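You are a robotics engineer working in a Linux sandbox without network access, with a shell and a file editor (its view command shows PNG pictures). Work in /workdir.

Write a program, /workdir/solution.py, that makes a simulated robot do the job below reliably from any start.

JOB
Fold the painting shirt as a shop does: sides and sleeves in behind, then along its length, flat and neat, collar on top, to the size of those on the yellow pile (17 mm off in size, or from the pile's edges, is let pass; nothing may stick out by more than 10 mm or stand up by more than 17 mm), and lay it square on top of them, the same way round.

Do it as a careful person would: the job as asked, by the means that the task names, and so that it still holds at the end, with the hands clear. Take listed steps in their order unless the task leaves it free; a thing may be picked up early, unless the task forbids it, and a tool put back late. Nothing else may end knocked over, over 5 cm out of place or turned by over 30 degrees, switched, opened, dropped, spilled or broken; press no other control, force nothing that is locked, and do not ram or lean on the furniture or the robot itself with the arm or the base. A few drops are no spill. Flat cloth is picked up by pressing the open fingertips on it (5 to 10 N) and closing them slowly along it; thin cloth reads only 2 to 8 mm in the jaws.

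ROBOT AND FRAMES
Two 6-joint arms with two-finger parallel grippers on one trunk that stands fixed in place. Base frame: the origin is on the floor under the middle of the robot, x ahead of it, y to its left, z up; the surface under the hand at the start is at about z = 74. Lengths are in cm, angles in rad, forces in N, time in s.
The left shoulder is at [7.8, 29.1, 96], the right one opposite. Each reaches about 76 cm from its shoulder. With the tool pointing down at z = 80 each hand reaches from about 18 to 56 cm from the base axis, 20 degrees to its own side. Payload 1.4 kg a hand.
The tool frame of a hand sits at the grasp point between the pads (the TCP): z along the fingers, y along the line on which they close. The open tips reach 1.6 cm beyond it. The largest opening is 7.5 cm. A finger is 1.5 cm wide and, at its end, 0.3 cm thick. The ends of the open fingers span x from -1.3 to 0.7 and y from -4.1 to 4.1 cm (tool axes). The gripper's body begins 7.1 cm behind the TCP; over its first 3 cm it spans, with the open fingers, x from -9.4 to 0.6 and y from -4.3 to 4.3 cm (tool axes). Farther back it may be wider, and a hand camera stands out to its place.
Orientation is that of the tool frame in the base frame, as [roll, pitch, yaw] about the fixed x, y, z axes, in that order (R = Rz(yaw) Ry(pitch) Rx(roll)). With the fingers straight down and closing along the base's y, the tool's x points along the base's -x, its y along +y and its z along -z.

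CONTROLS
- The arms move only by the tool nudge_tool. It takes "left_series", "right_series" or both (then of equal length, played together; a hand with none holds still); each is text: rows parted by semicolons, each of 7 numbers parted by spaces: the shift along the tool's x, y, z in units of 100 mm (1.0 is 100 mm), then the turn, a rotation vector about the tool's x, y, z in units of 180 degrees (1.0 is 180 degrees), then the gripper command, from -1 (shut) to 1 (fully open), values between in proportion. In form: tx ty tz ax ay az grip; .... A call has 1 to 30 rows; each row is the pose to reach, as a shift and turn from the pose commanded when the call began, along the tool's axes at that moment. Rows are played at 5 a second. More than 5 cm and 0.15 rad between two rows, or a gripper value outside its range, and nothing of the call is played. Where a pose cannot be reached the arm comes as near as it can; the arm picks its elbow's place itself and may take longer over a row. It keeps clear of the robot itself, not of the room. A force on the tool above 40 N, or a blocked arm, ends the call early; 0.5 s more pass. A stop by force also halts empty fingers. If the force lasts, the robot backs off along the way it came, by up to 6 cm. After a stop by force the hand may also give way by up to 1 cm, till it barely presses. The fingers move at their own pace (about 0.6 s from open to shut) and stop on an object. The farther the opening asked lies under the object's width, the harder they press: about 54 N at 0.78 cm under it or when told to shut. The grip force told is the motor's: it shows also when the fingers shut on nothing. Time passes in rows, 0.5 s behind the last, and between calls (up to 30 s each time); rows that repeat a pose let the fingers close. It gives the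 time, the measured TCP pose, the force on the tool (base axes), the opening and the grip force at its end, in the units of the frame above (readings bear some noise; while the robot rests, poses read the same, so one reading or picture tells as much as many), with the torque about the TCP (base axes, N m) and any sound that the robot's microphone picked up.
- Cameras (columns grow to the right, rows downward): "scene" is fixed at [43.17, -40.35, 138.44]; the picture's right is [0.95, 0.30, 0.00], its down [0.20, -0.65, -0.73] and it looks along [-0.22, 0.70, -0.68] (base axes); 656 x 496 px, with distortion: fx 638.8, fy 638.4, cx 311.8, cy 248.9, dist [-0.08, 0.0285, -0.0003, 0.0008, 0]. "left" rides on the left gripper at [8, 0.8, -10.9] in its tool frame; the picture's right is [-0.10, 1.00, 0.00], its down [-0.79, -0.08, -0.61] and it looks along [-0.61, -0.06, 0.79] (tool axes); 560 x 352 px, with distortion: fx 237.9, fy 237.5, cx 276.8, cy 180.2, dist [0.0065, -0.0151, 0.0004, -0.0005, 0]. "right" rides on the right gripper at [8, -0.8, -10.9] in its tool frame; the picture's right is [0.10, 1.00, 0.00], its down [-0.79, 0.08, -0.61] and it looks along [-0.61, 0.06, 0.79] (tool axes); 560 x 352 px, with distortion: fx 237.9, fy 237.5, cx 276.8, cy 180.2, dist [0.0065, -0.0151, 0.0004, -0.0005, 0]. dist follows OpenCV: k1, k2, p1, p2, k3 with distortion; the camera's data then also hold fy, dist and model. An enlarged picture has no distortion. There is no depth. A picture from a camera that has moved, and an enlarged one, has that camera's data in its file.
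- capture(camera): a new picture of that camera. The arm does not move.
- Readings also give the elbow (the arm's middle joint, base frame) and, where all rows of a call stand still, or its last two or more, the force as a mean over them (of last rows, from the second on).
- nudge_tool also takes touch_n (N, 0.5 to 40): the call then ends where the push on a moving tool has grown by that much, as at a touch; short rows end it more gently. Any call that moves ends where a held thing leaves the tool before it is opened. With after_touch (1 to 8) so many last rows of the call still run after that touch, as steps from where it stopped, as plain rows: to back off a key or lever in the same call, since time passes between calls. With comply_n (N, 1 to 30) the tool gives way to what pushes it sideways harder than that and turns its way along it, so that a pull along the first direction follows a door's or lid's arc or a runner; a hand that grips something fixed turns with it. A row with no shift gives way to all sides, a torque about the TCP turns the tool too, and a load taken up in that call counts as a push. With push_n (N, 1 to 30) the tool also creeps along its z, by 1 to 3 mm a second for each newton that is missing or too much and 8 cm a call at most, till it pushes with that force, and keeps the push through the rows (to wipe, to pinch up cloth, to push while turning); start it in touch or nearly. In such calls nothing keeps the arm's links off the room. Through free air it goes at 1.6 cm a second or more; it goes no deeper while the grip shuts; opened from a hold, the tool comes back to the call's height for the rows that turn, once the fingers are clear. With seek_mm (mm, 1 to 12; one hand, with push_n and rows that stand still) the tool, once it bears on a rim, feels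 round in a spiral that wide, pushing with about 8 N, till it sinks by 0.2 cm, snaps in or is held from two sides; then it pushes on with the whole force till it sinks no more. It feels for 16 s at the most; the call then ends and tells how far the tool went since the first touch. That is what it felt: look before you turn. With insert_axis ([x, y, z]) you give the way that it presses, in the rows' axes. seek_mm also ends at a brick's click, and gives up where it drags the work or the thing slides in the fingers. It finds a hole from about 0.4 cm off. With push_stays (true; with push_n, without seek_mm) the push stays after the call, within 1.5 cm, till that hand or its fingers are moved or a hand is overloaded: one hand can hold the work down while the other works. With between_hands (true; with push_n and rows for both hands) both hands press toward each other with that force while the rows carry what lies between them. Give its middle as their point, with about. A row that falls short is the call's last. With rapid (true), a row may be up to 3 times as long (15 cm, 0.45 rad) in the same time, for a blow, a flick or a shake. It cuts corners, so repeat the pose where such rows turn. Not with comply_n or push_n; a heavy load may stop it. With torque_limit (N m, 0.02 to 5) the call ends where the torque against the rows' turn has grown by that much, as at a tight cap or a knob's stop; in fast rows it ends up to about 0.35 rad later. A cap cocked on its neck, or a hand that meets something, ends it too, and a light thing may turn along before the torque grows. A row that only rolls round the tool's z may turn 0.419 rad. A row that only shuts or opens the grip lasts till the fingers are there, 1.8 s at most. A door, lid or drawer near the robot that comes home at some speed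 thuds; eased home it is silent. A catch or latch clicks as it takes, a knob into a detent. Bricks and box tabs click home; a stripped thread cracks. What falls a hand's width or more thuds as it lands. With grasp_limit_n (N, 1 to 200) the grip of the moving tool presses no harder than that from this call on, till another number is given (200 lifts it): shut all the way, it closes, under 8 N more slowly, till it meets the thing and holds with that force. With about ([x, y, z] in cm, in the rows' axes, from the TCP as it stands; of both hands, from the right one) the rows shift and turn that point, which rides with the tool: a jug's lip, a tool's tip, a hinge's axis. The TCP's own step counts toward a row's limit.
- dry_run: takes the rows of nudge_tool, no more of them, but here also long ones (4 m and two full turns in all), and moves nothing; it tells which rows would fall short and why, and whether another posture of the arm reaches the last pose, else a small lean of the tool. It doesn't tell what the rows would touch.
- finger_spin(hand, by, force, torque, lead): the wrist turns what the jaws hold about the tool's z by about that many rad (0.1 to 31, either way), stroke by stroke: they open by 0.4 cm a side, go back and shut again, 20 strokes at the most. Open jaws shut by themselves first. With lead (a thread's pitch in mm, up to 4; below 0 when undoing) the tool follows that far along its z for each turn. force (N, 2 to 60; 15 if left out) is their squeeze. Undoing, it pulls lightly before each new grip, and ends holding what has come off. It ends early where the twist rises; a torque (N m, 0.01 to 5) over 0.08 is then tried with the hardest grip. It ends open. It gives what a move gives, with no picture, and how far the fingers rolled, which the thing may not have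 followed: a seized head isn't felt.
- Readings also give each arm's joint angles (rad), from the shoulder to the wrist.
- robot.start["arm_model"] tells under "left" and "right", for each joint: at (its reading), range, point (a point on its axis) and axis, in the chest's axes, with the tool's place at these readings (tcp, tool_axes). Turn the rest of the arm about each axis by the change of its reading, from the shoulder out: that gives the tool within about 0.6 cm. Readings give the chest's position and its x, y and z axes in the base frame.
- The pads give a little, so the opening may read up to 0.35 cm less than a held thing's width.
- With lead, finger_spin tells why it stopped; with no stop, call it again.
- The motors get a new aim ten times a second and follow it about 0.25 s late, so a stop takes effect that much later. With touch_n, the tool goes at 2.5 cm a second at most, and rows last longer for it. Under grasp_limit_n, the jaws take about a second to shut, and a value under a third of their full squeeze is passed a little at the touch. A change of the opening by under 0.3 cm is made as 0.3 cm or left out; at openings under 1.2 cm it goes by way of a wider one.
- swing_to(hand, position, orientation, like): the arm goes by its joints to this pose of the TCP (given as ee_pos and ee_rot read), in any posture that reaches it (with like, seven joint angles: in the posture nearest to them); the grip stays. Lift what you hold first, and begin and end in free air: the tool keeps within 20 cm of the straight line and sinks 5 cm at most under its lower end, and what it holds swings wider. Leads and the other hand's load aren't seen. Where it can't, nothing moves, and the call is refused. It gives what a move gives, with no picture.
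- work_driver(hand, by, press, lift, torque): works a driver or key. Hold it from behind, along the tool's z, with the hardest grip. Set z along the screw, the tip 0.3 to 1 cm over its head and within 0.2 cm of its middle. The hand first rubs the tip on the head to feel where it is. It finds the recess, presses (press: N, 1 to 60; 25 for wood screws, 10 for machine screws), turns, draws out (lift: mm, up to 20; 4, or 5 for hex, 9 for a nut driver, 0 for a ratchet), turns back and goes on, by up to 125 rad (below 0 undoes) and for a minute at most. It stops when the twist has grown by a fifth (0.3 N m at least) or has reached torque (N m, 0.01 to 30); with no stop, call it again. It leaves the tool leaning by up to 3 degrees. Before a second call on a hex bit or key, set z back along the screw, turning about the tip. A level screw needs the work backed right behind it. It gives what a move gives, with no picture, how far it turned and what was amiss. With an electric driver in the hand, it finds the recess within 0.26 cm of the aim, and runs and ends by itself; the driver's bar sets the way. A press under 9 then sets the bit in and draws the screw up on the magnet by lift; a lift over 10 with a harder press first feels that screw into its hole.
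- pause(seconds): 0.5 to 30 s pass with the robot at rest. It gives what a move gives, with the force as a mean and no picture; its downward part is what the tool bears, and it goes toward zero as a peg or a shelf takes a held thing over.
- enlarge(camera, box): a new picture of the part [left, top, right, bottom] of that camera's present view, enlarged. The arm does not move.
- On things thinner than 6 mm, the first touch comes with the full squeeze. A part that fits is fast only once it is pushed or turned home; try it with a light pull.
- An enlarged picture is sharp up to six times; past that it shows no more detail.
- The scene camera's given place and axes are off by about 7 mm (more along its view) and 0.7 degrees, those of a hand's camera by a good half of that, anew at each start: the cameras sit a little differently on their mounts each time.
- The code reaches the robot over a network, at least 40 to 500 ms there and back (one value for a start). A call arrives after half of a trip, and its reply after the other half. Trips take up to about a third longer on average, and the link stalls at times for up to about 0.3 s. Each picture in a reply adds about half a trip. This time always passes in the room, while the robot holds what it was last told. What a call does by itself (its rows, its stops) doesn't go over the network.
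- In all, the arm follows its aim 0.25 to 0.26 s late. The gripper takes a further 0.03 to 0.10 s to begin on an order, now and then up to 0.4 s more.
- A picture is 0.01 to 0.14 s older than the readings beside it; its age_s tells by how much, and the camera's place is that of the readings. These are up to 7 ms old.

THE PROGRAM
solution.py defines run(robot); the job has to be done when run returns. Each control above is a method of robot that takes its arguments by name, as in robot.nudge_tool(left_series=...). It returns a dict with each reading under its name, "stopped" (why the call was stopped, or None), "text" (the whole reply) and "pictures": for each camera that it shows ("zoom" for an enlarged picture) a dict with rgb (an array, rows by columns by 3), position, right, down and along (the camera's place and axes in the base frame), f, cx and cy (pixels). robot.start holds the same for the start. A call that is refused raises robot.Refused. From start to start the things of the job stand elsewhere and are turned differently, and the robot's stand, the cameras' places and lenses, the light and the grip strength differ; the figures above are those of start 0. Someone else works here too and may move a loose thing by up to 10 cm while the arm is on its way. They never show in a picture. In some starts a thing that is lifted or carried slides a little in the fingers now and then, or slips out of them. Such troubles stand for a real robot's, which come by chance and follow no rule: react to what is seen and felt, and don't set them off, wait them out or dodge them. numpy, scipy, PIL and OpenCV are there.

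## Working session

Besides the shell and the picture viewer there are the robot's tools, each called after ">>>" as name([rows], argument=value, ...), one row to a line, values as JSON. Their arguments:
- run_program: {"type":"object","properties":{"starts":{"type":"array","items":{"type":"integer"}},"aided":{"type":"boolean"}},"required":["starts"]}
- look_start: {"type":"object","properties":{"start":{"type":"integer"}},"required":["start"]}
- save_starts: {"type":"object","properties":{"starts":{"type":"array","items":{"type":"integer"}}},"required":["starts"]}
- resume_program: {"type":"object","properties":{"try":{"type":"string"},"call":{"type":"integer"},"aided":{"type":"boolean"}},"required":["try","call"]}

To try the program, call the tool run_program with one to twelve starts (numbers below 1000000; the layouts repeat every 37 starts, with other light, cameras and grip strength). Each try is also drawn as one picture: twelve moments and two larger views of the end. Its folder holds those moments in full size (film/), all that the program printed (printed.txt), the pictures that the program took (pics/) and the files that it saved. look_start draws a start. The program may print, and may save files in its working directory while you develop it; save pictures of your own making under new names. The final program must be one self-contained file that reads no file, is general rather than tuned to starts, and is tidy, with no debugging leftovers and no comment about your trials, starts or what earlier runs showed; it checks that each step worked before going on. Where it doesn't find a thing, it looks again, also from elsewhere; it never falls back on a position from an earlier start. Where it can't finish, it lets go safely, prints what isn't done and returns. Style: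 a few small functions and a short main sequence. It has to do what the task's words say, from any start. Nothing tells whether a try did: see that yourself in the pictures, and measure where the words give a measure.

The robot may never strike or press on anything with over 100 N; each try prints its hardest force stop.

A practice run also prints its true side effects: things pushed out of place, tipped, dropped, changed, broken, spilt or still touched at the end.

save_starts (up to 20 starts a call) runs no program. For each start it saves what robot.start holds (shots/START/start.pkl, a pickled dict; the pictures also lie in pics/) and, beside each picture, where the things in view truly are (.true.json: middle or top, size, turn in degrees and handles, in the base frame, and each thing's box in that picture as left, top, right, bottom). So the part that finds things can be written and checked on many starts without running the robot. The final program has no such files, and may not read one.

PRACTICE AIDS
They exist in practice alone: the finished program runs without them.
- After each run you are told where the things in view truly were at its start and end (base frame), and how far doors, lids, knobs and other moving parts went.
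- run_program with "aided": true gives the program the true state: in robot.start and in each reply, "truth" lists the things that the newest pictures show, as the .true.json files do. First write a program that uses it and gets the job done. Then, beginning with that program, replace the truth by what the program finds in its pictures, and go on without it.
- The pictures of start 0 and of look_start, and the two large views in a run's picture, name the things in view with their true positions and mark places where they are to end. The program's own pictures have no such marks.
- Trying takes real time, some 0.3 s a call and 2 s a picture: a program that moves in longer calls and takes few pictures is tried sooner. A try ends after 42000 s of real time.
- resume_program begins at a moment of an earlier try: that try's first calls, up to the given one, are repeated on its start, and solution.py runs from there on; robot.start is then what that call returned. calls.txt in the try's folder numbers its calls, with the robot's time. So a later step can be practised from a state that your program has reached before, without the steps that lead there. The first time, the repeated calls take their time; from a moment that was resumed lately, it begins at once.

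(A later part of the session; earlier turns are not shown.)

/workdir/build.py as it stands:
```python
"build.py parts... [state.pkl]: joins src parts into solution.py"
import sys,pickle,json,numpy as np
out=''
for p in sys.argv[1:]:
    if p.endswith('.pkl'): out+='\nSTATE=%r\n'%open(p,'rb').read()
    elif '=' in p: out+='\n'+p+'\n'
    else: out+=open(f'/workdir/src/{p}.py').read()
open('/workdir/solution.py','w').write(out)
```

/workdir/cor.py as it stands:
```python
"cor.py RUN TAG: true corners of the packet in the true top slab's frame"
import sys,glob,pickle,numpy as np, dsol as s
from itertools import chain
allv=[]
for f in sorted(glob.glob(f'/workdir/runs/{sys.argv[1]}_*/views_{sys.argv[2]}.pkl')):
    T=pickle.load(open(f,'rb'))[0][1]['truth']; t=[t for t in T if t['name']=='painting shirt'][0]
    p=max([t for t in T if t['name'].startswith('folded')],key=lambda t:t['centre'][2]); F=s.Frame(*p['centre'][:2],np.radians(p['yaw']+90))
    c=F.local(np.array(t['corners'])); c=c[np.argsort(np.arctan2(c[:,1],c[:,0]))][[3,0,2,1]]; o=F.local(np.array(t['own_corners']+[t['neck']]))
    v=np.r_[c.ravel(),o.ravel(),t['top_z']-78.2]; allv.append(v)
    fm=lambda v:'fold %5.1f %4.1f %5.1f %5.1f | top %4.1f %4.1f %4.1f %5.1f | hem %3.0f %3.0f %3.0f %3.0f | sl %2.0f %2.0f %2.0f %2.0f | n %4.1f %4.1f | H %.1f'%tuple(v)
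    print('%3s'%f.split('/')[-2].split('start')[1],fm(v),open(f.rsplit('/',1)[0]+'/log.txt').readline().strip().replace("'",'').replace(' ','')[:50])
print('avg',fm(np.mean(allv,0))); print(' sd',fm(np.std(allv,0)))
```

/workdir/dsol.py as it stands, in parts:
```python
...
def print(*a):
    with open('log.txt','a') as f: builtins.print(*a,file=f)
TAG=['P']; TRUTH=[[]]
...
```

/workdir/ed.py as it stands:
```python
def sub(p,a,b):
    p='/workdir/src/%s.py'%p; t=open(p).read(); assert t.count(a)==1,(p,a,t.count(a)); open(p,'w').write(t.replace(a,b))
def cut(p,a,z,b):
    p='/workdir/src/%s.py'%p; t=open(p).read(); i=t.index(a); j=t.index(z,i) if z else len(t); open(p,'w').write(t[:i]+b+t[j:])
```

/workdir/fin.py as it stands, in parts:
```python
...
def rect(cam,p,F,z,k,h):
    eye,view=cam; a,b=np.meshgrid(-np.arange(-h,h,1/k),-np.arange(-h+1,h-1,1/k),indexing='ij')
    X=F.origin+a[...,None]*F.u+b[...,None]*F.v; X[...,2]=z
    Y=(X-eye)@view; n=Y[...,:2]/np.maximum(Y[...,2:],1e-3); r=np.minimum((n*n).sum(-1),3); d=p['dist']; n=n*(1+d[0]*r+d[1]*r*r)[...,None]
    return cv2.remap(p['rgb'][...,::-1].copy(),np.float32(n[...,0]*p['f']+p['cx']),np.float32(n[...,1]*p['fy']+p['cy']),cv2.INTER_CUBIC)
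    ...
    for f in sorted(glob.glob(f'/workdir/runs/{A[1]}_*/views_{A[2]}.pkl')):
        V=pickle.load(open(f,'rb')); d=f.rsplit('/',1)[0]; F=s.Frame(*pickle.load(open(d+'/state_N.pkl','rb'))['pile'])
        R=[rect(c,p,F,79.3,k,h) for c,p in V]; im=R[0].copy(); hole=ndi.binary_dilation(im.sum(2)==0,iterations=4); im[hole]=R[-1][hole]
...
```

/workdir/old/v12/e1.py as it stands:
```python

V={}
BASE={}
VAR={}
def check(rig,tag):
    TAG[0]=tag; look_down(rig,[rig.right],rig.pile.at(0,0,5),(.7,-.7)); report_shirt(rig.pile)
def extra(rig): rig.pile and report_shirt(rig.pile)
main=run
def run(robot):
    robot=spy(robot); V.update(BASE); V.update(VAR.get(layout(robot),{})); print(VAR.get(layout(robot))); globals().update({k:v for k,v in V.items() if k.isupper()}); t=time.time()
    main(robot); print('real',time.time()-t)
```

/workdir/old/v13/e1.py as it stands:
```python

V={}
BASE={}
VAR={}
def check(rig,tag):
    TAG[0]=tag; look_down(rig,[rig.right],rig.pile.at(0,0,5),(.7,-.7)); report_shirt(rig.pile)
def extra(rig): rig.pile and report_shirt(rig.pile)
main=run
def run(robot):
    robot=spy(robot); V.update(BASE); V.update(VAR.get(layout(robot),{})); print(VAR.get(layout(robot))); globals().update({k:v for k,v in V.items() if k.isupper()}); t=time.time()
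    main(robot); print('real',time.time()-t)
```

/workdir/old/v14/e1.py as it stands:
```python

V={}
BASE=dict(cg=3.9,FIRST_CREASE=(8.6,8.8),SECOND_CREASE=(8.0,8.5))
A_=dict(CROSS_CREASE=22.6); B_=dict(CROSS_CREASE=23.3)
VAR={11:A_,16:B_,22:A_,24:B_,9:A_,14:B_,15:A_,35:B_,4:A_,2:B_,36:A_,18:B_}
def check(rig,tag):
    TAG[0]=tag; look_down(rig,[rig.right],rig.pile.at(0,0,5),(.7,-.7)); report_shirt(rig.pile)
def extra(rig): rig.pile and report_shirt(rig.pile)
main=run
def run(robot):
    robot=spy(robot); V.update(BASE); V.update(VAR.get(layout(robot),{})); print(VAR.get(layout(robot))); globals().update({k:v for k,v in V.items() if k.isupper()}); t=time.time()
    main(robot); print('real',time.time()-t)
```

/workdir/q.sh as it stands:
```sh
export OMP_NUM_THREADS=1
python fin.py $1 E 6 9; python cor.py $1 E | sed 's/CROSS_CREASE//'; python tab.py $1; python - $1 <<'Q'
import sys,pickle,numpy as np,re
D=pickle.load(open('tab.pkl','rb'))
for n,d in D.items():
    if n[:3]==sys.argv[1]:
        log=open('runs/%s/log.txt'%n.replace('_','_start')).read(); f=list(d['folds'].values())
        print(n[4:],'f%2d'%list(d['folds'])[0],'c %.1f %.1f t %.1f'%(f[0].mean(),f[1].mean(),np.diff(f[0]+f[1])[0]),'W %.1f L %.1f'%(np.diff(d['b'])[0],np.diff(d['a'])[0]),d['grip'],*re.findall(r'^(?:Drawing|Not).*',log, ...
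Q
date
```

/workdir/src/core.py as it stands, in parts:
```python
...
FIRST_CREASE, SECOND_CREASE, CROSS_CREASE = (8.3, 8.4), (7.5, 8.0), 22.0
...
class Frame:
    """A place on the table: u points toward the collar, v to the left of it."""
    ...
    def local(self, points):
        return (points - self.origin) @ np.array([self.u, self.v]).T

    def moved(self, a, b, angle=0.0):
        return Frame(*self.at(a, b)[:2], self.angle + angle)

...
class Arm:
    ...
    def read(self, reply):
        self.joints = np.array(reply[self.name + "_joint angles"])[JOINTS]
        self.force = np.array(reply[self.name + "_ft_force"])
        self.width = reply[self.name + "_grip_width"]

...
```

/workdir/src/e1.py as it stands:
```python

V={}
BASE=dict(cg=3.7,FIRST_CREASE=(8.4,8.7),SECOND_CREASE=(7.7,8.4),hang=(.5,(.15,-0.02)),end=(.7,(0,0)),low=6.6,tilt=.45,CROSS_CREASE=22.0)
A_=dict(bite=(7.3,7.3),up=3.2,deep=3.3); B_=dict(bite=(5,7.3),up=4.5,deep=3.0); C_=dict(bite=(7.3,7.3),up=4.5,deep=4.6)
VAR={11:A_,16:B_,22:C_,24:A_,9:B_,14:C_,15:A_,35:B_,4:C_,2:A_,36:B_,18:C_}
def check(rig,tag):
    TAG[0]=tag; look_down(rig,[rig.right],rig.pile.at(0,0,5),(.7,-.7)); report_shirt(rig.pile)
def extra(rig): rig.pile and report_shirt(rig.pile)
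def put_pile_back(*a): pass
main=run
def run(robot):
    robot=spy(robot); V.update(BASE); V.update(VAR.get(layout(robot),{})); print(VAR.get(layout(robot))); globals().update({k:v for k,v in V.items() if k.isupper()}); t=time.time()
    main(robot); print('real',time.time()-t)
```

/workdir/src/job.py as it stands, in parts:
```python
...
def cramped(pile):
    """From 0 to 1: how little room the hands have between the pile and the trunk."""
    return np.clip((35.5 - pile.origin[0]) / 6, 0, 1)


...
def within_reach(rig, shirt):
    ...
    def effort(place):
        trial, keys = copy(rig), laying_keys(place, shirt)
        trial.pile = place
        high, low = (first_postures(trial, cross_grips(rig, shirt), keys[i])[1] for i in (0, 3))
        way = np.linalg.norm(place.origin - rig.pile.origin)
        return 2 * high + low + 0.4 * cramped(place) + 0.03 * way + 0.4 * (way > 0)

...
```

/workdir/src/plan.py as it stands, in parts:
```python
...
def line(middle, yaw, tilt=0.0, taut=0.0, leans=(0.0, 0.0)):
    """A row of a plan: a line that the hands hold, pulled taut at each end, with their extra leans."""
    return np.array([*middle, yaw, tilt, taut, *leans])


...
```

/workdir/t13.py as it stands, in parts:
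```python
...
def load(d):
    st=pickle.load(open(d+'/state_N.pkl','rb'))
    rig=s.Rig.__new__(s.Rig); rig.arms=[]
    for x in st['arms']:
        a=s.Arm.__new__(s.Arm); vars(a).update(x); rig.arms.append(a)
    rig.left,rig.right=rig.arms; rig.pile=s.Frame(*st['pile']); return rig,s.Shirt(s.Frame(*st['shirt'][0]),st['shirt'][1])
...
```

>>> run_program(starts=[1134,1145,1146,1149,1151,1156,1158,1161,1162,1163,1165,1169], aided=true)

```text
start 1134: the program ran to its end; ended at 307 s after 164 calls; force stops 0; side effects: sh pile was pushed out of place; sh tee is still touched; picture: runs/059_start1134/film.png
truly, at the start (base frame, cm): painting shirt middle [47.0, 6.8, 74.2], its own corners (two of the hem, then the upper outer ends) [[20.0, 16.0, 74.2], [29.7, -15.9, 74.2], [65.3, -14.0, 74.3], [50.6, 34.3, 74.3]], the middle of its top edge [66.4, 12.7, 74.2], 100% lying open; folded painting shirt middle [29.8, -37.6, 77.1], turned -81.0 degrees; folded painting shirt middle [30.9, -36.4, 75.0], turned -83.0 degrees
truly, at the end (base frame, cm): painting shirt middle [26.4, -25.2, 79.4], its own corners (two of the hem, then the upper outer ends) [[32.8, -22.0, 78.5], [34.2, -25.4, 78.3], [29.2, -18.1, 80.0], [30.5, -25.3, 79.5]], the middle of its top edge [37.9, -23.2, 78.3], 28% lying open; folded painting shirt middle [27.7, -25.4, 77.1], turned -78.0 degrees; folded painting shirt middle [28.8, -24.4, 75.0], turned -79.0 degrees

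start 1145: the program ran to its end; ended at 287 s after 164 calls; force stops 0; side effects: sh pile was pushed out of place; picture: runs/059_start1145/film.png
truly, at the start (base frame, cm): painting shirt middle [52.8, 6.2, 74.2], its own corners (two of the hem, then the upper outer ends) [[26.0, 15.8, 74.2], [35.1, -16.2, 74.2], [70.7, -15.0, 74.3], [56.9, 33.6, 74.3]], the middle of its top edge [72.3, 11.7, 74.2], 100% lying open; folded painting shirt middle [39.8, -34.8, 77.1], turned -102.0 degrees; folded painting shirt middle [40.8, -35.0, 75.0], turned -105.0 degrees
truly, at the end (base frame, cm): painting shirt middle [41.3, -28.9, 79.3], its own corners (two of the hem, then the upper outer ends) [[49.6, -27.1, 78.7], [49.9, -31.5, 78.6], [44.9, -25.4, 79.4], [44.1, -34.9, 79.2]], the middle of its top edge [52.9, -28.7, 77.1], 25% lying open; folded painting shirt middle [41.0, -28.7, 77.1], turned -89.0 degrees; folded painting shirt middle [42.1, -28.4, 75.0], turned -89.0 degrees

start 1146: the program ran to its end; ended at 280 s after 166 calls; force stops 0; side effects: sh pile was pushed out of place; picture: runs/059_start1146/film.png
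truly, at the start (base frame, cm): painting shirt middle [50.1, 7.1, 74.2], its own corners (two of the hem, then the upper outer ends) [[28.7, 26.0, 74.2], [25.4, -7.2, 74.2], [59.0, -19.1, 74.3], [63.9, 31.1, 74.3]], the middle of its top edge [70.3, 5.2, 74.2], 100% lying open; folded painting shirt middle [44.0, -39.5, 77.1], turned -64.0 degrees; folded painting shirt middle [44.7, -39.0, 75.0], turned -67.0 degrees
truly, at the end (base frame, cm): painting shirt middle [40.3, -35.3, 79.3], its own corners (two of the hem, then the upper outer ends) [[48.2, -29.5, 79.2], [49.7, -33.5, 79.0], [40.7, -30.5, 79.4], [45.0, -39.2, 79.1]], the middle of its top edge [51.0, -33.0, 78.3], 27% lying open; folded painting shirt middle [41.4, -34.1, 77.1], turned -73.0 degrees; folded painting shirt middle [42.6, -33.4, 75.0], turned -73.0 degrees

start 1149: the program ran to its end; ended at 377 s after 167 calls; force stops 0; side effects: sh pile was pushed out of place; picture: runs/059_start1149/film.png
truly, at the start (base frame, cm): painting shirt middle [46.4, -3.0, 74.2], its own corners (two of the hem, then the upper outer ends) [[21.4, 10.7, 74.2], [25.5, -22.4, 74.2], [60.9, -26.7, 74.3], [54.7, 23.4, 74.3]], the middle of its top edge [66.5, -0.6, 74.2], 100% lying open; folded painting shirt middle [32.7, -49.2, 77.1], turned -85.0 degrees; folded painting shirt middle [33.9, -48.5, 75.0], turned -87.0 degrees
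truly, at the end (base frame, cm): painting shirt middle [30.9, -34.2, 79.3], its own corners (two of the hem, then the upper outer ends) [[40.0, -34.3, 78.4], [38.3, -37.0, 78.7], [35.4, -28.4, 79.7], [34.1, -41.8, 79.5]], the middle of its top edge [42.8, -34.3, 78.3], 26% lying open; folded painting shirt middle [32.2, -34.2, 77.1], turned -91.0 degrees; folded painting shirt middle [33.2, -34.0, 75.0], turned -91.0 degrees

start 1151: the program ran to its end; ended at 244 s after 144 calls; force stops 0; side effects: none; picture: runs/059_start1151/film.png
truly, at the start (base frame, cm): painting shirt middle [51.6, 15.1, 74.2], its own corners (two of the hem, then the upper outer ends) [[28.1, 31.3, 74.2], [28.8, -2.0, 74.2], [63.6, -9.9, 74.3], [62.6, 40.6, 74.3]], the middle of its top edge [71.9, 15.5, 74.2], 100% lying open; folded painting shirt middle [38.6, -28.6, 77.1], turned -60.0 degrees; folded painting shirt middle [39.2, -28.1, 75.0], turned -62.0 degrees
truly, at the end (base frame, cm): painting shirt middle [38.5, -28.3, 79.3], its own corners (two of the hem, then the upper outer ends) [[45.0, -22.1, 78.5], [48.1, -26.3, 78.3], [37.5, -21.5, 79.5], [44.0, -30.7, 80.0]], the middle of its top edge [48.7, -23.4, 78.1], 27% lying open; folded painting shirt middle [38.6, -28.6, 77.1], turned -60.0 degrees; folded painting shirt middle [39.2, -28.1, 75.0], turned -62.0 degrees

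start 1156: the program ran to its end; ended at 269 s after 164 calls; force stops 0; side effects: sh pile was pushed out of place; picture: runs/059_start1156/film.png
truly, at the start (base frame, cm): painting shirt middle [44.8, 6.6, 74.2], its own corners (two of the hem, then the upper outer ends) [[23.1, 25.0, 74.2], [20.4, -8.2, 74.2], [54.2, -19.5, 74.3], [58.3, 30.8, 74.3]], the middle of its top edge [65.0, 4.9, 74.2], 100% lying open; folded painting shirt middle [33.3, -33.6, 77.1], turned -81.0 degrees; folded painting shirt middle [34.4, -32.5, 75.0], turned -84.0 degrees
truly, at the end (base frame, cm): painting shirt middle [32.0, -27.2, 79.4], its own corners (two of the hem, then the upper outer ends) [[40.9, -25.8, 78.6], [39.3, -29.4, 78.8], [35.7, -20.9, 79.5], [36.0, -31.6, 80.4]], the middle of its top edge [42.4, -28.7, 78.3], 26% lying open; folded painting shirt middle [32.8, -27.6, 77.1], turned -94.0 degrees; folded painting shirt middle [33.8, -27.6, 75.0], turned -94.0 degrees

start 1158: the program ran to its end; ended at 249 s after 165 calls; force stops 0; side effects: sh pile was pushed out of place; picture: runs/059_start1158/film.png
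truly, at the start (base frame, cm): painting shirt middle [46.8, 12.1, 74.2], its own corners (two of the hem, then the upper outer ends) [[21.6, 25.5, 74.2], [26.1, -7.5, 74.2], [61.6, -11.4, 74.3], [54.8, 38.6, 74.3]], the middle of its top edge [66.9, 14.8, 74.2], 100% lying open; folded painting shirt middle [49.5, -32.7, 77.1], turned -78.0 degrees; folded painting shirt middle [50.6, -31.5, 75.0], turned -81.0 degrees
truly, at the end (base frame, cm): painting shirt middle [44.8, -24.0, 79.3], its own corners (two of the hem, then the upper outer ends) [[53.7, -19.9, 78.6], [51.5, -23.0, 79.5], [48.0, -17.5, 79.7], [50.9, -28.8, 79.4]], the middle of its top edge [56.2, -20.7, 78.3], 27% lying open; folded painting shirt middle [46.2, -24.0, 77.1], turned -75.0 degrees; folded painting shirt middle [47.1, -23.1, 75.0], turned -77.0 degrees

start 1161: the program ran to its end; ended at 280 s after 166 calls; force stops 0; side effects: sh pile was pushed out of place; picture: runs/059_start1161/film.png
truly, at the start (base frame, cm): painting shirt middle [47.1, 0.0, 74.2], its own corners (two of the hem, then the upper outer ends) [[21.2, 11.9, 74.2], [27.6, -20.8, 74.2], [63.2, -22.5, 74.3], [53.5, 27.0, 74.3]], the middle of its top edge [67.0, 3.9, 74.2], 100% lying open; folded painting shirt middle [45.3, -45.6, 77.1], turned -114.0 degrees; folded painting shirt middle [46.2, -45.2, 75.0], turned -117.0 degrees
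truly, at the end (base frame, cm): painting shirt middle [47.0, -27.7, 79.3], its own corners (two of the hem, then the upper outer ends) [[55.2, -21.1, 78.7], [57.1, -26.3, 78.9], [48.2, -22.7, 79.4], [52.2, -32.4, 79.6]], the middle of its top edge [57.9, -25.2, 78.4], 26% lying open; folded painting shirt middle [47.4, -27.5, 77.1], turned -72.0 degrees; folded painting shirt middle [48.3, -26.9, 75.0], turned -72.0 degrees

start 1162: the program ran to its end; ended at 286 s after 169 calls; force stops 0; side effects: sh pile was pushed out of place; picture: runs/059_start1162/film.png
truly, at the start (base frame, cm): painting shirt middle [46.0, -1.4, 74.2], its own corners (two of the hem, then the upper outer ends) [[21.8, 13.6, 74.2], [24.1, -19.6, 74.2], [59.2, -25.7, 74.3], [55.7, 24.6, 74.3]], the middle of its top edge [66.2, 0.1, 74.2], 100% lying open; folded painting shirt middle [46.9, -48.3, 77.1], turned -115.0 degrees; folded painting shirt middle [47.8, -47.8, 75.0], turned -118.0 degrees
truly, at the end (base frame, cm): painting shirt middle [50.4, -22.1, 79.3], its own corners (two of the hem, then the upper outer ends) [[58.1, -16.7, 78.6], [57.7, -21.4, 78.4], [53.4, -15.7, 79.5], [54.6, -27.5, 79.2]], the middle of its top edge [61.9, -20.3, 78.3], 27% lying open; folded painting shirt middle [51.0, -21.9, 77.1], turned -82.0 degrees; folded painting shirt middle [52.0, -21.0, 75.0], turned -82.0 degrees

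start 1163: the program ran to its end; ended at 330 s after 149 calls; force stops 0; side effects: none; picture: runs/059_start1163/film.png
truly, at the start (base frame, cm): painting shirt middle [46.9, 1.8, 74.2], its own corners (two of the hem, then the upper outer ends) [[22.3, 16.2, 74.2], [25.4, -16.9, 74.2], [60.7, -22.3, 74.3], [56.0, 28.0, 74.3]], the middle of its top edge [67.1, 3.7, 74.2], 100% lying open; folded painting shirt middle [31.0, -31.7, 77.1], turned -89.0 degrees; folded painting shirt middle [32.0, -31.4, 75.0], turned -92.0 degrees
truly, at the end (base frame, cm): painting shirt middle [29.7, -31.2, 79.3], its own corners (two of the hem, then the upper outer ends) [[38.4, -30.4, 78.6], [38.0, -32.9, 78.6], [33.5, -25.6, 79.6], [32.6, -37.0, 79.2]], the middle of its top edge [41.8, -30.4, 78.3], 26% lying open; folded painting shirt middle [31.0, -31.7, 77.1], turned -89.0 degrees; folded painting shirt middle [32.0, -31.4, 75.0], turned -92.0 degrees

start 1165: the program ran to its end; ended at 268 s after 164 calls; force stops 0; side effects: sh pile was pushed out of place; picture: runs/059_start1165/film.png
truly, at the start (base frame, cm): painting shirt middle [52.3, 10.9, 74.2], its own corners (two of the hem, then the upper outer ends) [[27.7, 25.3, 74.2], [30.8, -7.8, 74.2], [66.0, -13.2, 74.3], [61.4, 37.0, 74.3]], the middle of its top edge [72.5, 12.7, 74.2], 100% lying open; folded painting shirt middle [45.1, -35.5, 77.1], turned -97.0 degrees; folded painting shirt middle [46.1, -35.8, 75.0], turned -99.0 degrees
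truly, at the end (base frame, cm): painting shirt middle [45.2, -29.8, 79.3], its own corners (two of the hem, then the upper outer ends) [[54.5, -26.4, 78.8], [51.3, -31.8, 79.5], [48.1, -23.2, 80.0], [49.1, -33.3, 80.5]], the middle of its top edge [56.5, -27.6, 78.4], 27% lying open; folded painting shirt middle [45.6, -29.4, 77.1], turned -80.0 degrees; folded painting shirt middle [46.6, -28.7, 75.0], turned -82.0 degrees

start 1169: the program ran to its end; ended at 268 s after 165 calls; force stops 0; side effects: sh pile was pushed out of place; picture: runs/059_start1169/film.png
truly, at the start (base frame, cm): painting shirt middle [45.9, 0.9, 74.2], its own corners (two of the hem, then the upper outer ends) [[20.2, 13.3, 74.2], [26.0, -19.5, 74.2], [61.6, -22.0, 74.3], [52.9, 27.8, 74.3]], the middle of its top edge [65.9, 4.4, 74.2], 100% lying open; folded painting shirt middle [32.9, -40.6, 77.1], turned -112.0 degrees; folded painting shirt middle [33.8, -40.2, 75.0], turned -115.0 degrees
truly, at the end (base frame, cm): painting shirt middle [34.7, -35.5, 79.3], its own corners (two of the hem, then the upper outer ends) [[44.2, -35.0, 78.9], [43.0, -39.0, 78.8], [38.1, -32.2, 79.5], [39.2, -40.2, 79.5]], the middle of its top edge [44.8, -38.8, 78.3], 26% lying open; folded painting shirt middle [35.1, -34.9, 77.1], turned -95.0 degrees; folded painting shirt middle [36.1, -35.0, 75.0], turned -96.0 degrees
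```

```bash
cd /workdir && bash q.sh 059; for d in runs/059*; do echo -n "${d##*start} "; grep -h -E "^owl" $d/log.txt | tr '\n' ' '; echo; done
```

```text
1134 fold  -9.8  8.5 -10.2  -9.3 | top  9.2  9.9 10.9  -7.9 | hem   6   2   6  -1 | sl  3  7  3 -0 | n 10.4  0.0 | H 4.4 {bite:(7.3,7.3),up:3.2,deep:3.3}
1145 fold  -9.6  8.2  -9.8  -8.3 | top 11.6  7.8 11.8  -8.2 | hem   9   1   9  -3 | sl  4  3  3 -6 | n 11.9 -0.2 | H 3.2 {bite:(5,7.3),up:4.5,deep:3.0}
1146 fold -11.2  7.6 -10.0 -10.1 | top  8.8  7.9 10.1  -9.0 | hem   8   2   8  -2 | sl  0  4  2 -6 | n  9.5 -1.8 | H 3.1 {bite:(5,7.3),up:4.5,deep:3.0}
1149 fold -10.3  8.8 -12.1  -7.3 | top 10.4  8.1  9.8  -8.9 | hem   8   0   6  -3 | sl  3  6  2 -8 | n 10.6  0.1 | H 3.0 {bite:(7.3,7.3),up:3.2,deep:3.3}
1151 fold  -9.5  8.6  -9.6  -7.8 | top 11.5  8.0 10.3  -8.3 | hem   9   2   9  -3 | sl  3  7  4 -5 | n 11.3 -0.5 | H 3.2 {bite:(7.3,7.3),up:4.5,deep:4.6}
1156 fold -10.2  8.5 -10.1  -8.8 | top  9.2  9.5 10.9  -8.1 | hem   8   2   7  -1 | sl  2  7  3 -4 | n  9.7 -0.4 | H 3.1 {bite:(5,7.3),up:4.5,deep:3.0}
1158 fold -10.9  8.2 -11.8  -7.6 | top  9.8  8.7 10.8  -7.2 | hem   8   2   5  -0 | sl  3  6  3 -6 | n 10.5  0.6 | H 3.0 {bite:(7.3,7.3),up:3.2,deep:3.3}
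1161 fold -10.6  7.4  -9.3  -9.0 | top 10.0  7.6 10.8  -8.4 | hem   9   4  10  -2 | sl  2  4  3 -6 | n 10.7 -1.1 | H 2.9 {bite:(7.3,7.3),up:4.5,deep:4.6}
1162 fold -10.5  6.9  -9.6  -9.3 | top 10.2  8.1 11.7  -7.8 | hem   8   4   7  -0 | sl  3  6  3 -6 | n 11.0  0.1 | H 3.0 {bite:(7.3,7.3),up:3.2,deep:3.3}
1163 fold -10.9  8.6 -11.2  -7.5 | top  9.9  9.1 11.2  -6.9 | hem   7   1   7  -1 | sl  3  6  2 -5 | n 10.8  1.1 | H 2.9 {bite:(5,7.3),up:4.5,deep:3.0}
1165 fold  -9.0  8.1 -10.7  -8.3 | top 10.2  8.7 10.8  -8.2 | hem   9   1   5  -3 | sl  4  6  3 -4 | n 11.0 -0.1 | H 3.2 {bite:(7.3,7.3),up:4.5,deep:4.6}
1169 fold  -9.8  7.9 -11.0  -7.5 | top 10.0  8.0  9.4 -10.9 | hem   9   1   8  -3 | sl  3  3  5 -5 | n 10.0 -3.0 | H 2.9 {bite:(7.3,7.3),up:4.5,deep:4.6}
avg fold -10.2  8.1 -10.4  -8.4 | top 10.1  8.4 10.7  -8.3 | hem   8   2   7  -2 | sl  3  5  3 -5 | n 10.6 -0.4 | H 3.2
 sd fold   0.6  0.5   0.9   0.9 | top  0.8  0.7  0.7   1.0 | hem   1   1   1   1 | sl  1  1  1  2 | n  0.7  1.1 | H 0.4
201
1134 f 1 c 9.6 8.2 t -0.8 W 19.5 L 22.8 (0.67, 0.73) Drawing back: a move ended early: out of reach, approached as far as the arm can: row 16 (row 16: the arm would meet the robot's body; short by 1.9 cm and 0.017 rad)
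1145 f 1 c 8.2 7.8 t -0.4 W 17.8 L 22.9 (0.68, 0.7)
1146 f 1 c 9.1 8.5 t -2.5 W 20.0 L 22.5 (0.88, 0.66)
1149 f 1 c 8.1 8.0 t 0.5 W 17.9 L 23.6 (0.87, 0.81)
1151 f-1 c 9.2 7.5 t -1.5 W 18.4 L 23.2 (0.88, 0.74)
1156 f 1 c 10.1 7.0 t -0.4 W 17.9 L 22.7 (0.73, 0.68)
1158 f 1 c 8.2 7.7 t 1.1 W 17.9 L 23.5 (0.72, 0.72)
1161 f 1 c 8.8 7.6 t 0.2 W 18.3 L 23.1 (0.86, 0.82)
1162 f 1 c 8.3 8.5 t -1.0 W 18.4 L 23.4 (0.72, 0.9)
1163 f 1 c 7.7 8.3 t 0.5 W 17.7 L 23.3 (0.89, 0.89)
1165 f 1 c 9.2 8.1 t 0.0 W 18.5 L 22.7 (0.77, 0.71)
1169 f 1 c 8.9 7.8 t 0.9 W 19.6 L 22.4 (0.76, 0.69)
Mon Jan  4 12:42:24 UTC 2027
1134 owl [ 0.7 -1.   1.5] owl [1.9 0.2 1.6] 
1145 owl [-0.4 -0.3  1.6] owl [ 2.  -0.1  1.5] 
1146 owl [-0.4 -0.1  1.5] owl [-1.  -0.1  1.6] 
1149 owl [ 1.5 -0.5  2.1] owl [0.6 0.6 1.6] 
1151 owl [ 0.2 -0.5  1.5] owl [1.3 0.3 1.6] 
1156 owl [-0.  -0.1  1.5] owl [ 1.2 -0.9  1.4] 
1158 owl [-0.1 -0.1  1.6] owl [1.4 0.6 1.7] 
1161 owl [ 0.3 -0.9  1.5] owl [ 0.6 -0.5  1.4] 
1162 owl [-0.6 -0.1  1.6] owl [ 0.3 -0.9  1.7] 
1163 owl [ 0.4 -0.6  1.5] owl [0.5 0.3 1.6] 
1165 owl [ 0.1 -0.1  1.6] owl [ 0.8 -0.1  1.5] 
1169 owl [ 0.  -0.   1.5] owl [-0.  -2.   1.6] 
```

View /workdir/pics/C.png

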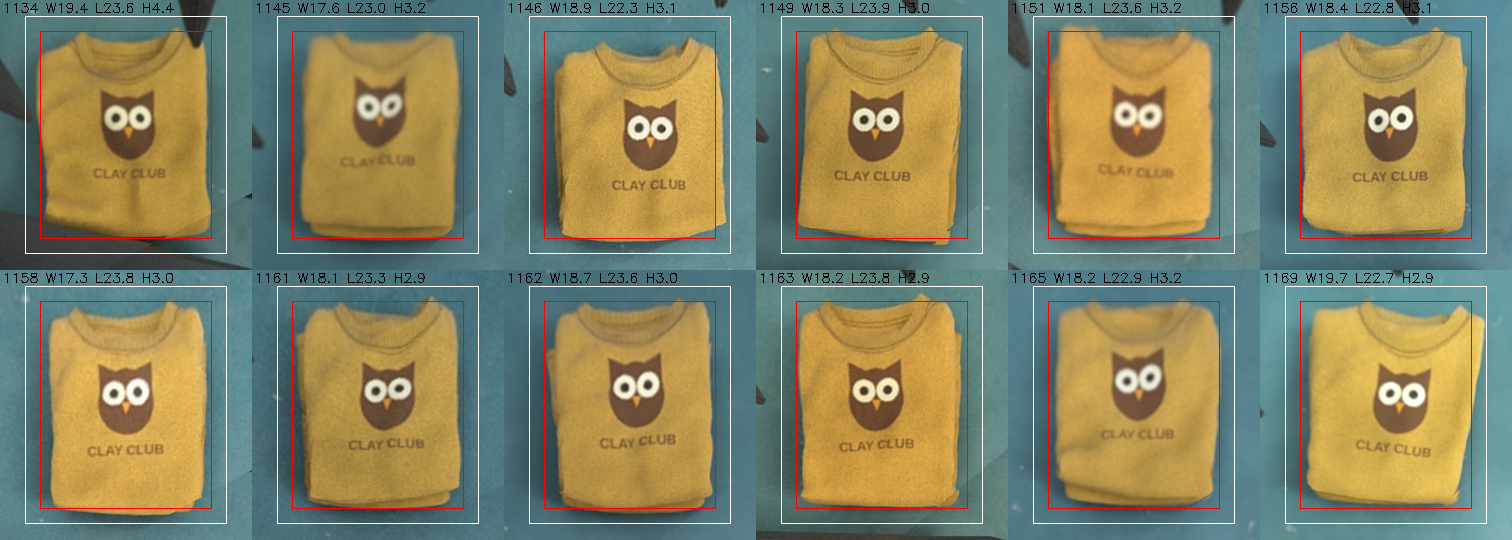

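```bash
cd /workdir && tail -42 runs/059_start1134/log.txt | cut -c1-220; tail -22 runs/059_start1134/calls.txt | cut -c1-200
```

```text
changed 0
above left [-0.19  0.02  2.77] right [-0.04 -0.05  2.73]
press left 8.00 0.1 14.8 right 8.00 0.1 6.2
down left [-0.29  0.1   0.09] right [-0.14 -0.33  0.08]
shut 127.5 left 0.31 [-0.1  0.   0. ] right 0.22 [-0.1 -0.3  0.1]
above left [-0.1   0.01  0.04] right [-0.11 -0.28  0.07]
press right 10.00 0.0 6.9
press right 13.10 -0.1 10.0
down left [-0.1   0.01  0.04] right [-0.1  -0.32 -0.09]
shut 138.3 left 0.31 [-0.1  0.   0. ] right 0.39 [-0.1 -0.4 -0.1]
held [(0.31, [-0.2, 0.1, 0.1]), (0.36, [-0.1, 0.1, 0.0])]
folds [22.4  3.7] 14.7 [1, -1] [10.   9.1  8.2  8.3] eyes [33.3  0. ] [-1.  -0.5  0.1  0.3]
B corners [[0.7, 3.2], [1.0, -1.4], [35.0, 6.7], [34.0, -1.2], [42.9, 0.2]] top 76.2
pile N (29.5 -37.6 10) miss 0.19 err (-0.3 0.0 1) lower (1.3 1.0 -2)
push to (27.3 -24.8 10)
plan 1 0.0 0.0 0 0.0 gap False
changed 0
pz 1.0 -3
pz 0.9 -3
pz 1.0 -3
pz 0.9 -3
pz 0.8 -3
pz 5.9 -3
pz 13.9 -2
pile N (27.5 -25.4 13) miss 0.11 err (-0.2 0.1 1) lower (1.3 0.7 -1)
N ends at 207.4
plan 1 0.0 0.5 12 0.0 gap 7.4
plan 1 0.7 0.7 0 0.0 gap 4.3
press left 10.00 0.1 11.8 right 10.00 -0.3 11.4
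shut 230.2 left 0.67 [-0.4  0.1  0. ] right 0.76 [-0.4 -0.3 -0.3]
press left 10.00 0.1 13.6 right 10.00 -0.3 13.2
shut 243.3 left 0.67 [-0.2  0.1  0. ] right 0.73 [-0.5 -0.2 -0.3]
held [(0.67, [-0.1, -0.2, 0.2]), (0.7, [-0.2, 0.2, 0.1])]
owl [ 0.7 -1.   1.5]
owl [1.9 0.2 1.6]
C corners [[5.4, 2.0], [6.3, -1.5], [2.9, 6.7], [2.7, -0.3], [9.9, -0.4]] top 83.8
plan 1 0.0 0.5 7 0.4 gap False
STOP out of reach, approached as far as the a rm can: row 16 (row 16: the arm would meet the robot's body; short by 1.9 cm and 0.017 rad) [(5.01, [-3.8, -0.8, -0.2])]
Drawing back: a move ended early: out of reach, approached as far as the arm can: row 16 (row 16: the arm would meet the robot's body; short by 1.9 cm and 0.017 rad)
The pile with the shirt on it measures 22.8 by 19.5 cm.
E corners [[5.9, 2.1], [6.5, -1.5], [3.3, 6.7], [2.9, -0.6], [10.6, -0.2]] top 82.6
real 1973.5765662193298
143 265.9 s swing_to
144 266.4 s capture
145 268.1 s swing_to
146 268.6 s capture
147 270.2 s swing_to
148 270.7 s capture
149 272.8 s nudge_tool
150 274.3 s swing_to
151 281.6 s nudge_tool
152 288.6 s nudge_tool
153 292.8 s nudge_tool
154 293.9 s nudge_tool
155 295.3 s nudge_tool
156 296.7 s nudge_tool
157 298.3 s swing_to
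158 299.6 s nudge_tool
159 301.3 s swing_to
160 301.7 s capture
161 303.5 s swing_to
162 304.0 s capture
163 305.7 s swing_to
164 306.1 s capture
```

View /workdir/runs/059_start1134/film.png

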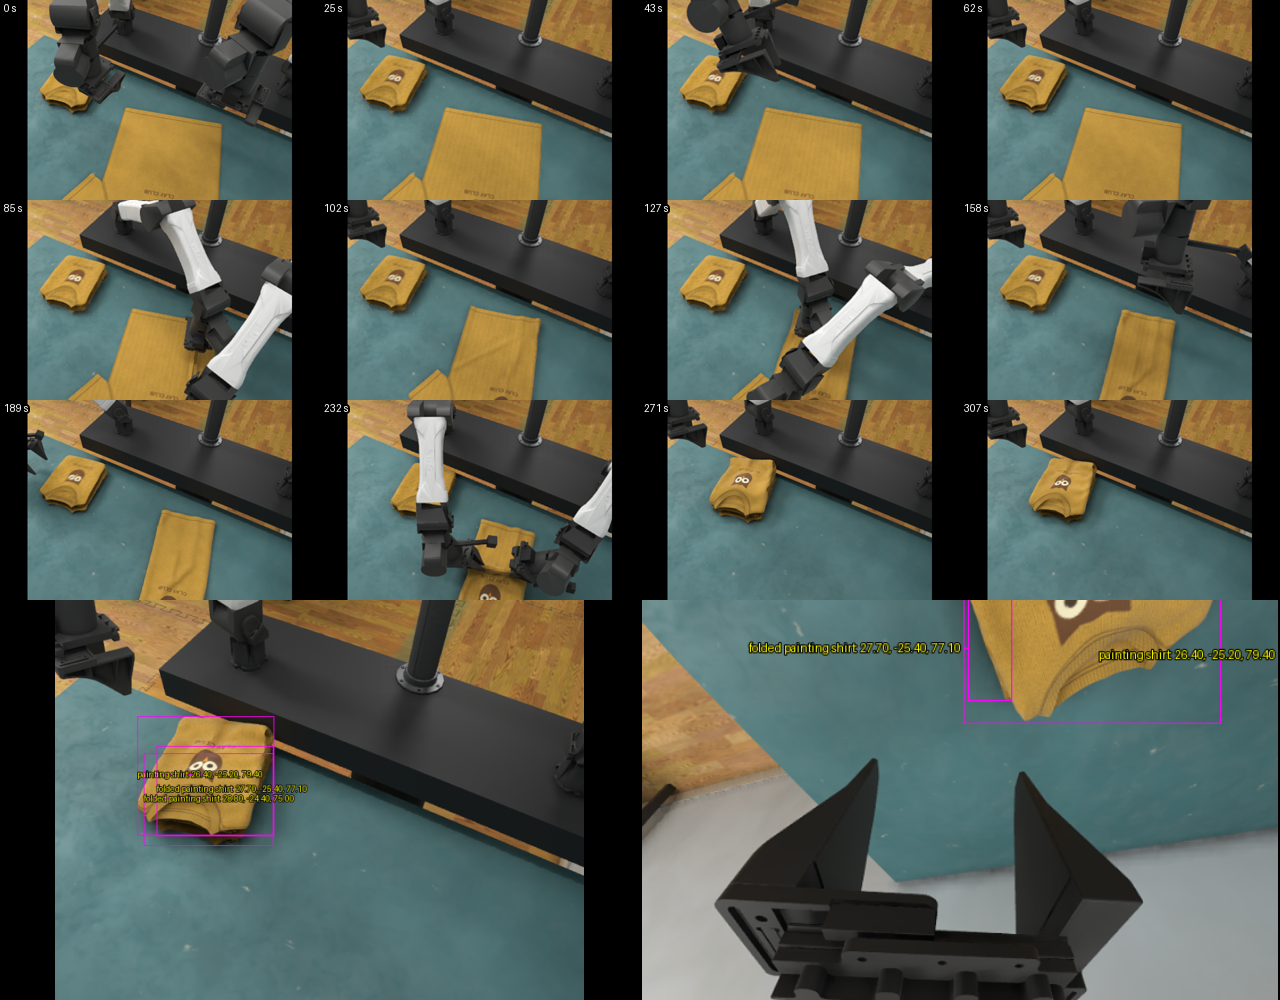

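```bash
cd /workdir && export OMP_NUM_THREADS=1; cat > gv.py <<'P'
"gv.py RUN TAG: both hands' views at the cross grip, rectified on the table"
import sys,glob,pickle,cv2,numpy as np,re,dsol as s
from fin import rect
ims=[]
for f in sorted(glob.glob(f'/workdir/runs/{sys.argv[1]}_*/views_{sys.argv[2]}.pkl')):
    d=f.rsplit('/',1)[0]; V=pickle.load(open(f,'rb')); st=pickle.load(open(d+'/state_N.pkl','rb')); F=s.Frame(*st['shirt'][0]).moved(22,0)
    k=5; R=[rect(c,p,F,74.8,k,25)[:,45:-45] for c,p in V]
    im=np.vstack(R).copy(); cv2.putText(im,d[-4:],(2,12),0,.45,(0,0,255),1); ims.append(im)
    print(d[-4:],*[re.sub(r'\s+',' ',x) for x in re.findall(r'^shut \S+ (.*)',open(d+'/log.txt').read(),re.M)[-2:]])
cv2.imwrite('pics/G.png',np.hstack(ims))
P
python gv.py 059 G
```

```text
1134 left 0.67 [-0.4 0.1 0. ] right 0.76 [-0.4 -0.3 -0.3] left 0.67 [-0.2 0.1 0. ] right 0.73 [-0.5 -0.2 -0.3]
1145 left 0.77 [-0.3 -0.1 0.1] right 0.77 [-0.4 0.2 0. ] left 0.68 [ 0. -0.1 0.1] right 0.70 [-0.2 0.2 0. ]
1146 left 0.56 [-0.1 -0.5 0.2] right 0.77 [-0.1 0.4 0. ] left 0.88 [ 0.5 -0.4 0.3] right 0.66 [-0.1 0.2 -0.1]
1149 left 0.74 [-0.3 -0.1 0.1] right 0.90 [-0.5 -0.2 -0.2] left 0.87 [-0.2 -0. 0.1] right 0.81 [-0.2 -0.2 -0.2]
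1151 left 0.63 [ 0.3 -0.3 0.2] right 0.70 [-0.3 0.7 0.6] left 0.88 [ 0.6 -0.2 0.3] right 0.74 [0. 0.7 0.7]
1156 left 0.79 [-0.1 -0.5 0.4] right 0.87 [-0.2 0.4 0.3] left 0.73 [ 0.3 -0.4 0.4] right 0.68 [-0.2 0.4 0.3]
1158 left 0.65 [ 0.3 -0.6 0.6] right 0.70 [-0.1 0.7 0.8] left 0.72 [ 0.8 -0.5 0.6] right 0.72 [0.1 0.8 0.7]
1161 left 0.66 [-0.2 -0.3 0.2] right 0.69 [-0.5 0.5 0.2] left 0.86 [ 0.3 -0.2 0.2] right 0.82 [-0.3 0.6 0.2]
1162 left 0.83 [ 0.2 -0.4 0.4] right 0.72 [0.2 0.6 0.5] left 0.72 [ 0.6 -0.3 0.4] right 0.90 [0.3 0.6 0.4]
1163 left 0.76 [-0.5 0.1 -0. ] right 0.66 [-0.4 -0.2 -0.1] left 0.89 [-0.4 0.1 -0. ] right 0.89 [-0.2 -0.1 -0. ]
1165 left 0.69 [-0.1 -0.5 0.4] right 0.67 [-0.1 0.6 0.4] left 0.77 [ 0.4 -0.3 0.3] right 0.71 [-0. 0.6 0.4]
1169 left 0.87 [-0.1 -0.3 0.2] right 0.64 [-0.2 0.5 0.5] left 0.76 [ 0.2 -0.3 0.2] right 0.69 [-0.3 0.4 0.4]
```

View /workdir/pics/G.png

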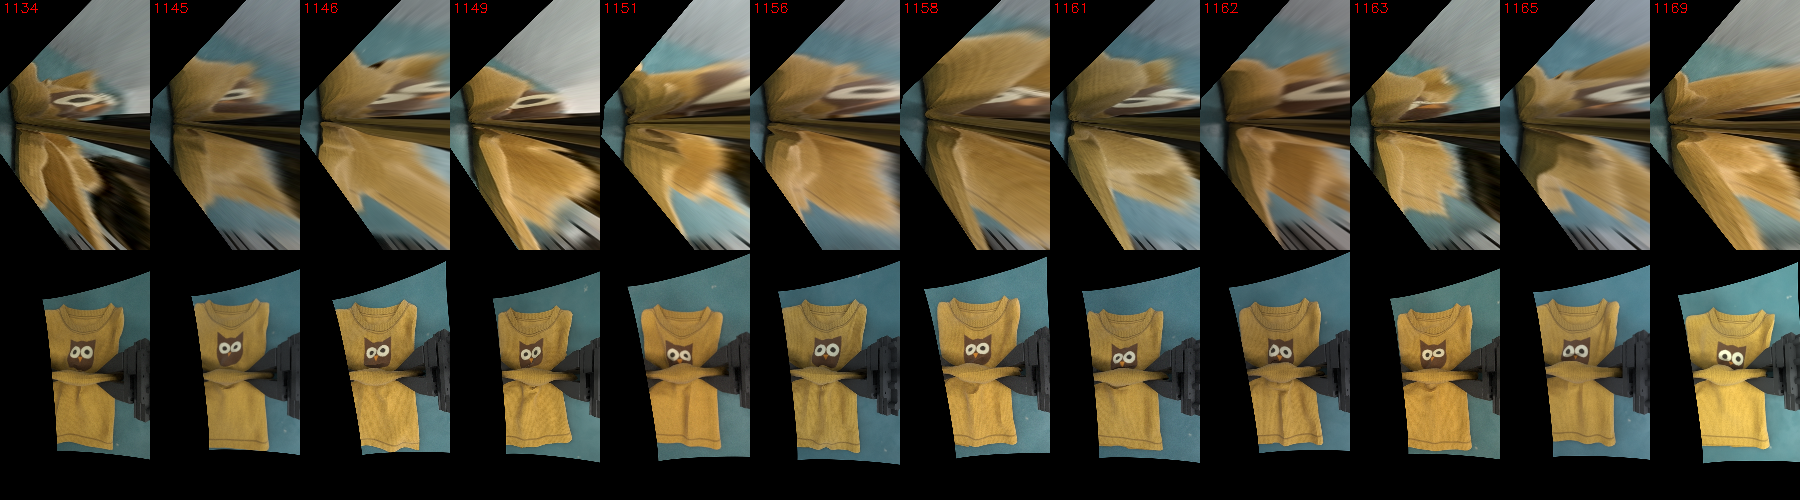

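```bash
cd /workdir && export OMP_NUM_THREADS=1; cat > gv.py <<'P'
"gv.py RUN TAGS: right hand's views at the cross grip, rectified on the table"
import sys,glob,pickle,cv2,numpy as np,re,dsol as s
from fin import rect
rows=[]
for tag in sys.argv[2]:
  ims=[]
  for f in sorted(glob.glob(f'/workdir/runs/{sys.argv[1]}_*/views_{tag}.pkl')):
    d=f.rsplit('/',1)[0]; V=pickle.load(open(f,'rb')); st=pickle.load(open(d+'/state_N.pkl','rb')); F=s.Frame(*st['shirt'][0]).moved(22,0)
    k=8; im=rect(*V[-1],F,74.8,k,19)[:,40:-40].copy(); cv2.putText(im,d[-4:],(2,12),0,.45,(0,0,255),1); cv2.line(im,(104,0),(104,400),(0,0,255)); ims.append(im)
  ims+=[ims[0]*0]*(-len(ims)%6); rows+=[np.hstack(ims[i:i+6]) for i in range(0,len(ims),6)]
cv2.imwrite('pics/G.png',np.vstack(rows))
P
python gv.py 059 G
```

```text
(no output)
```

View /workdir/pics/G.png

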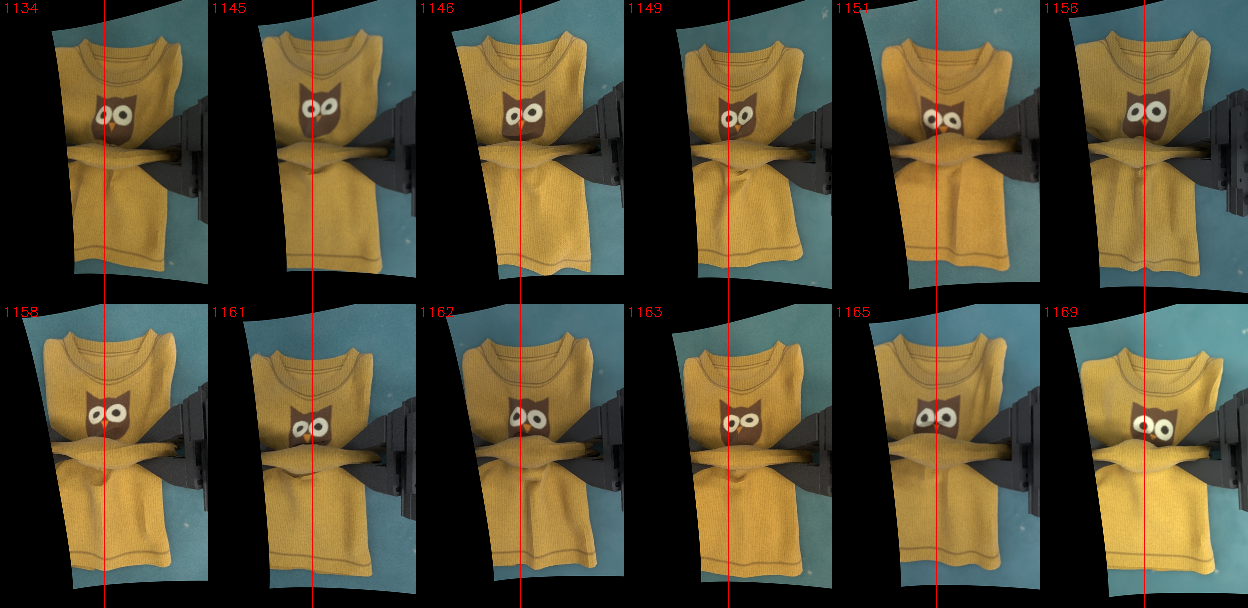

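```bash
cd /workdir && export OMP_NUM_THREADS=1; cat > lv2.py <<'P'
"lv2.py RUN: right hand's view before the release, rectified on the pile"
import sys,glob,pickle,cv2,numpy as np,re,dsol as s
from fin import rect
ims=[]
for f in sorted(glob.glob(f'/workdir/runs/{sys.argv[1]}_*/views_L.pkl')):
    d=f.rsplit('/',1)[0]; V=pickle.load(open(f,'rb')); st=pickle.load(open(d+'/state_N.pkl','rb')); F=s.Frame(*st['pile'])
    k=8; h=16; im=rect(*V[-1],F,80,k,h).copy(); cv2.putText(im,d[-4:],(2,12),0,.45,(0,0,255),1)
    cv2.rectangle(im,(int((h-1-9.45)*k),int((h-11.45)*k)),(int((h-1+9.45)*k),int((h+11.45)*k)),(0,0,255)); ims.append(im); print(d[-4:],F.local(V[-1][0][0]).round(1),V[-1][0][0][2].round(1),end='; ')
ims+=[ims[0]*0]*(-len(ims)%6)
cv2.imwrite('pics/G.png',np.vstack([np.hstack(ims[i:i+6]) for i in range(0,len(ims),6)]))
P
python lv2.py 059
```

```text
1134 [-6.7 -5.3] 97.1; 1145 [-11.9  -4.7] 93.3; 1146 [-12.1  -4.9] 94.2; 1149 [-11.   -4.5] 95.0; 1151 [-10.5  -3.9] 94.6; 1156 [-11.9  -5.5] 95.0; 1158 [-11.9  -3.9] 94.1; 1161 [-10.6  -5.1] 94.3; 1162 [-11.5  -4.1] 94.0; 1163 [-9.1 -3.6] 96.2; 1165 [-11.   -4.4] 93.8; 1169 [-11.4  -4.9] 94.4; 
```

View /workdir/pics/G.png

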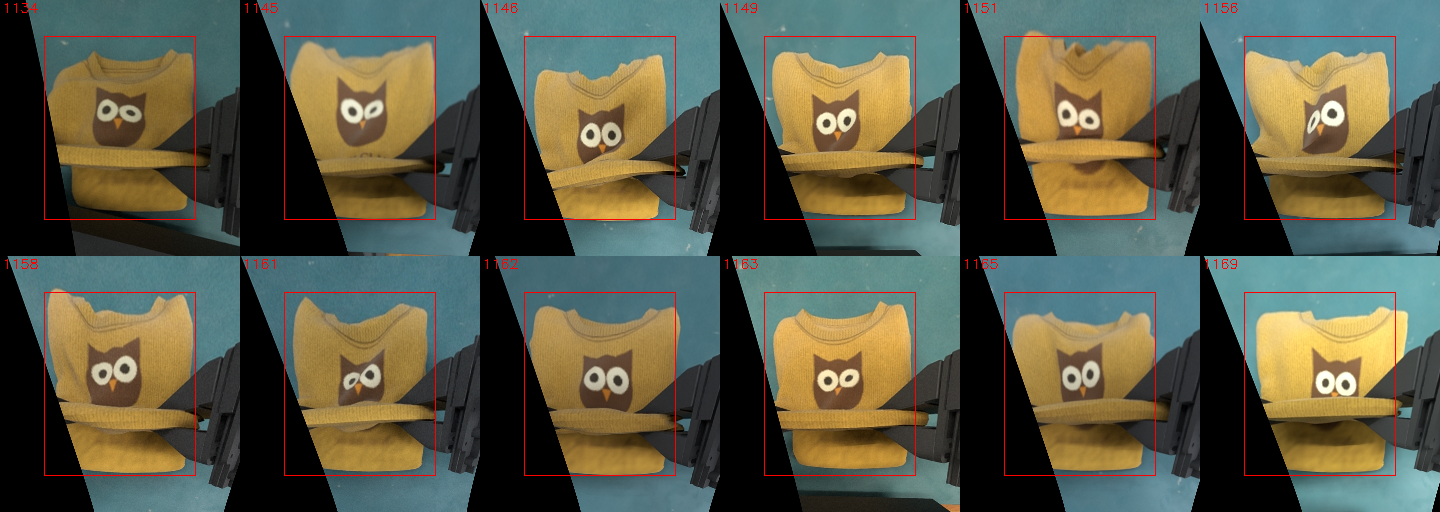

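```bash
cd /workdir && python - <<'P'
from ed import *
sub('job',"return 2 * high + low + 0.4 * cramped(place) + 0.03","return 2 * high + low + 0.4 * cramped(place) + max(0, 31 - place.origin[0]) + 0.03")
t=open('src/e1.py').read().split('\n')
t[2]="BASE=dict(FIRST_CREASE=(8.6,9.1),SECOND_CREASE=(7.9,8.9),hang=(.5,(.1,-0.02)),end=(.7,(0,0)),low=6.4,tilt=.55,CROSS_CREASE=22.6,bite=(6,7.3),up=4,deep=3.7)"
t[3]="A_=dict(cg=4.6); B_=dict(cg=5.3); C_=dict(cg=6.0)"
open('src/e1.py','w').write('\n'.join(t))
P
python build.py core plan see job main dbg deep e1 && python -c "import solution"
```

```text
(no output)
```

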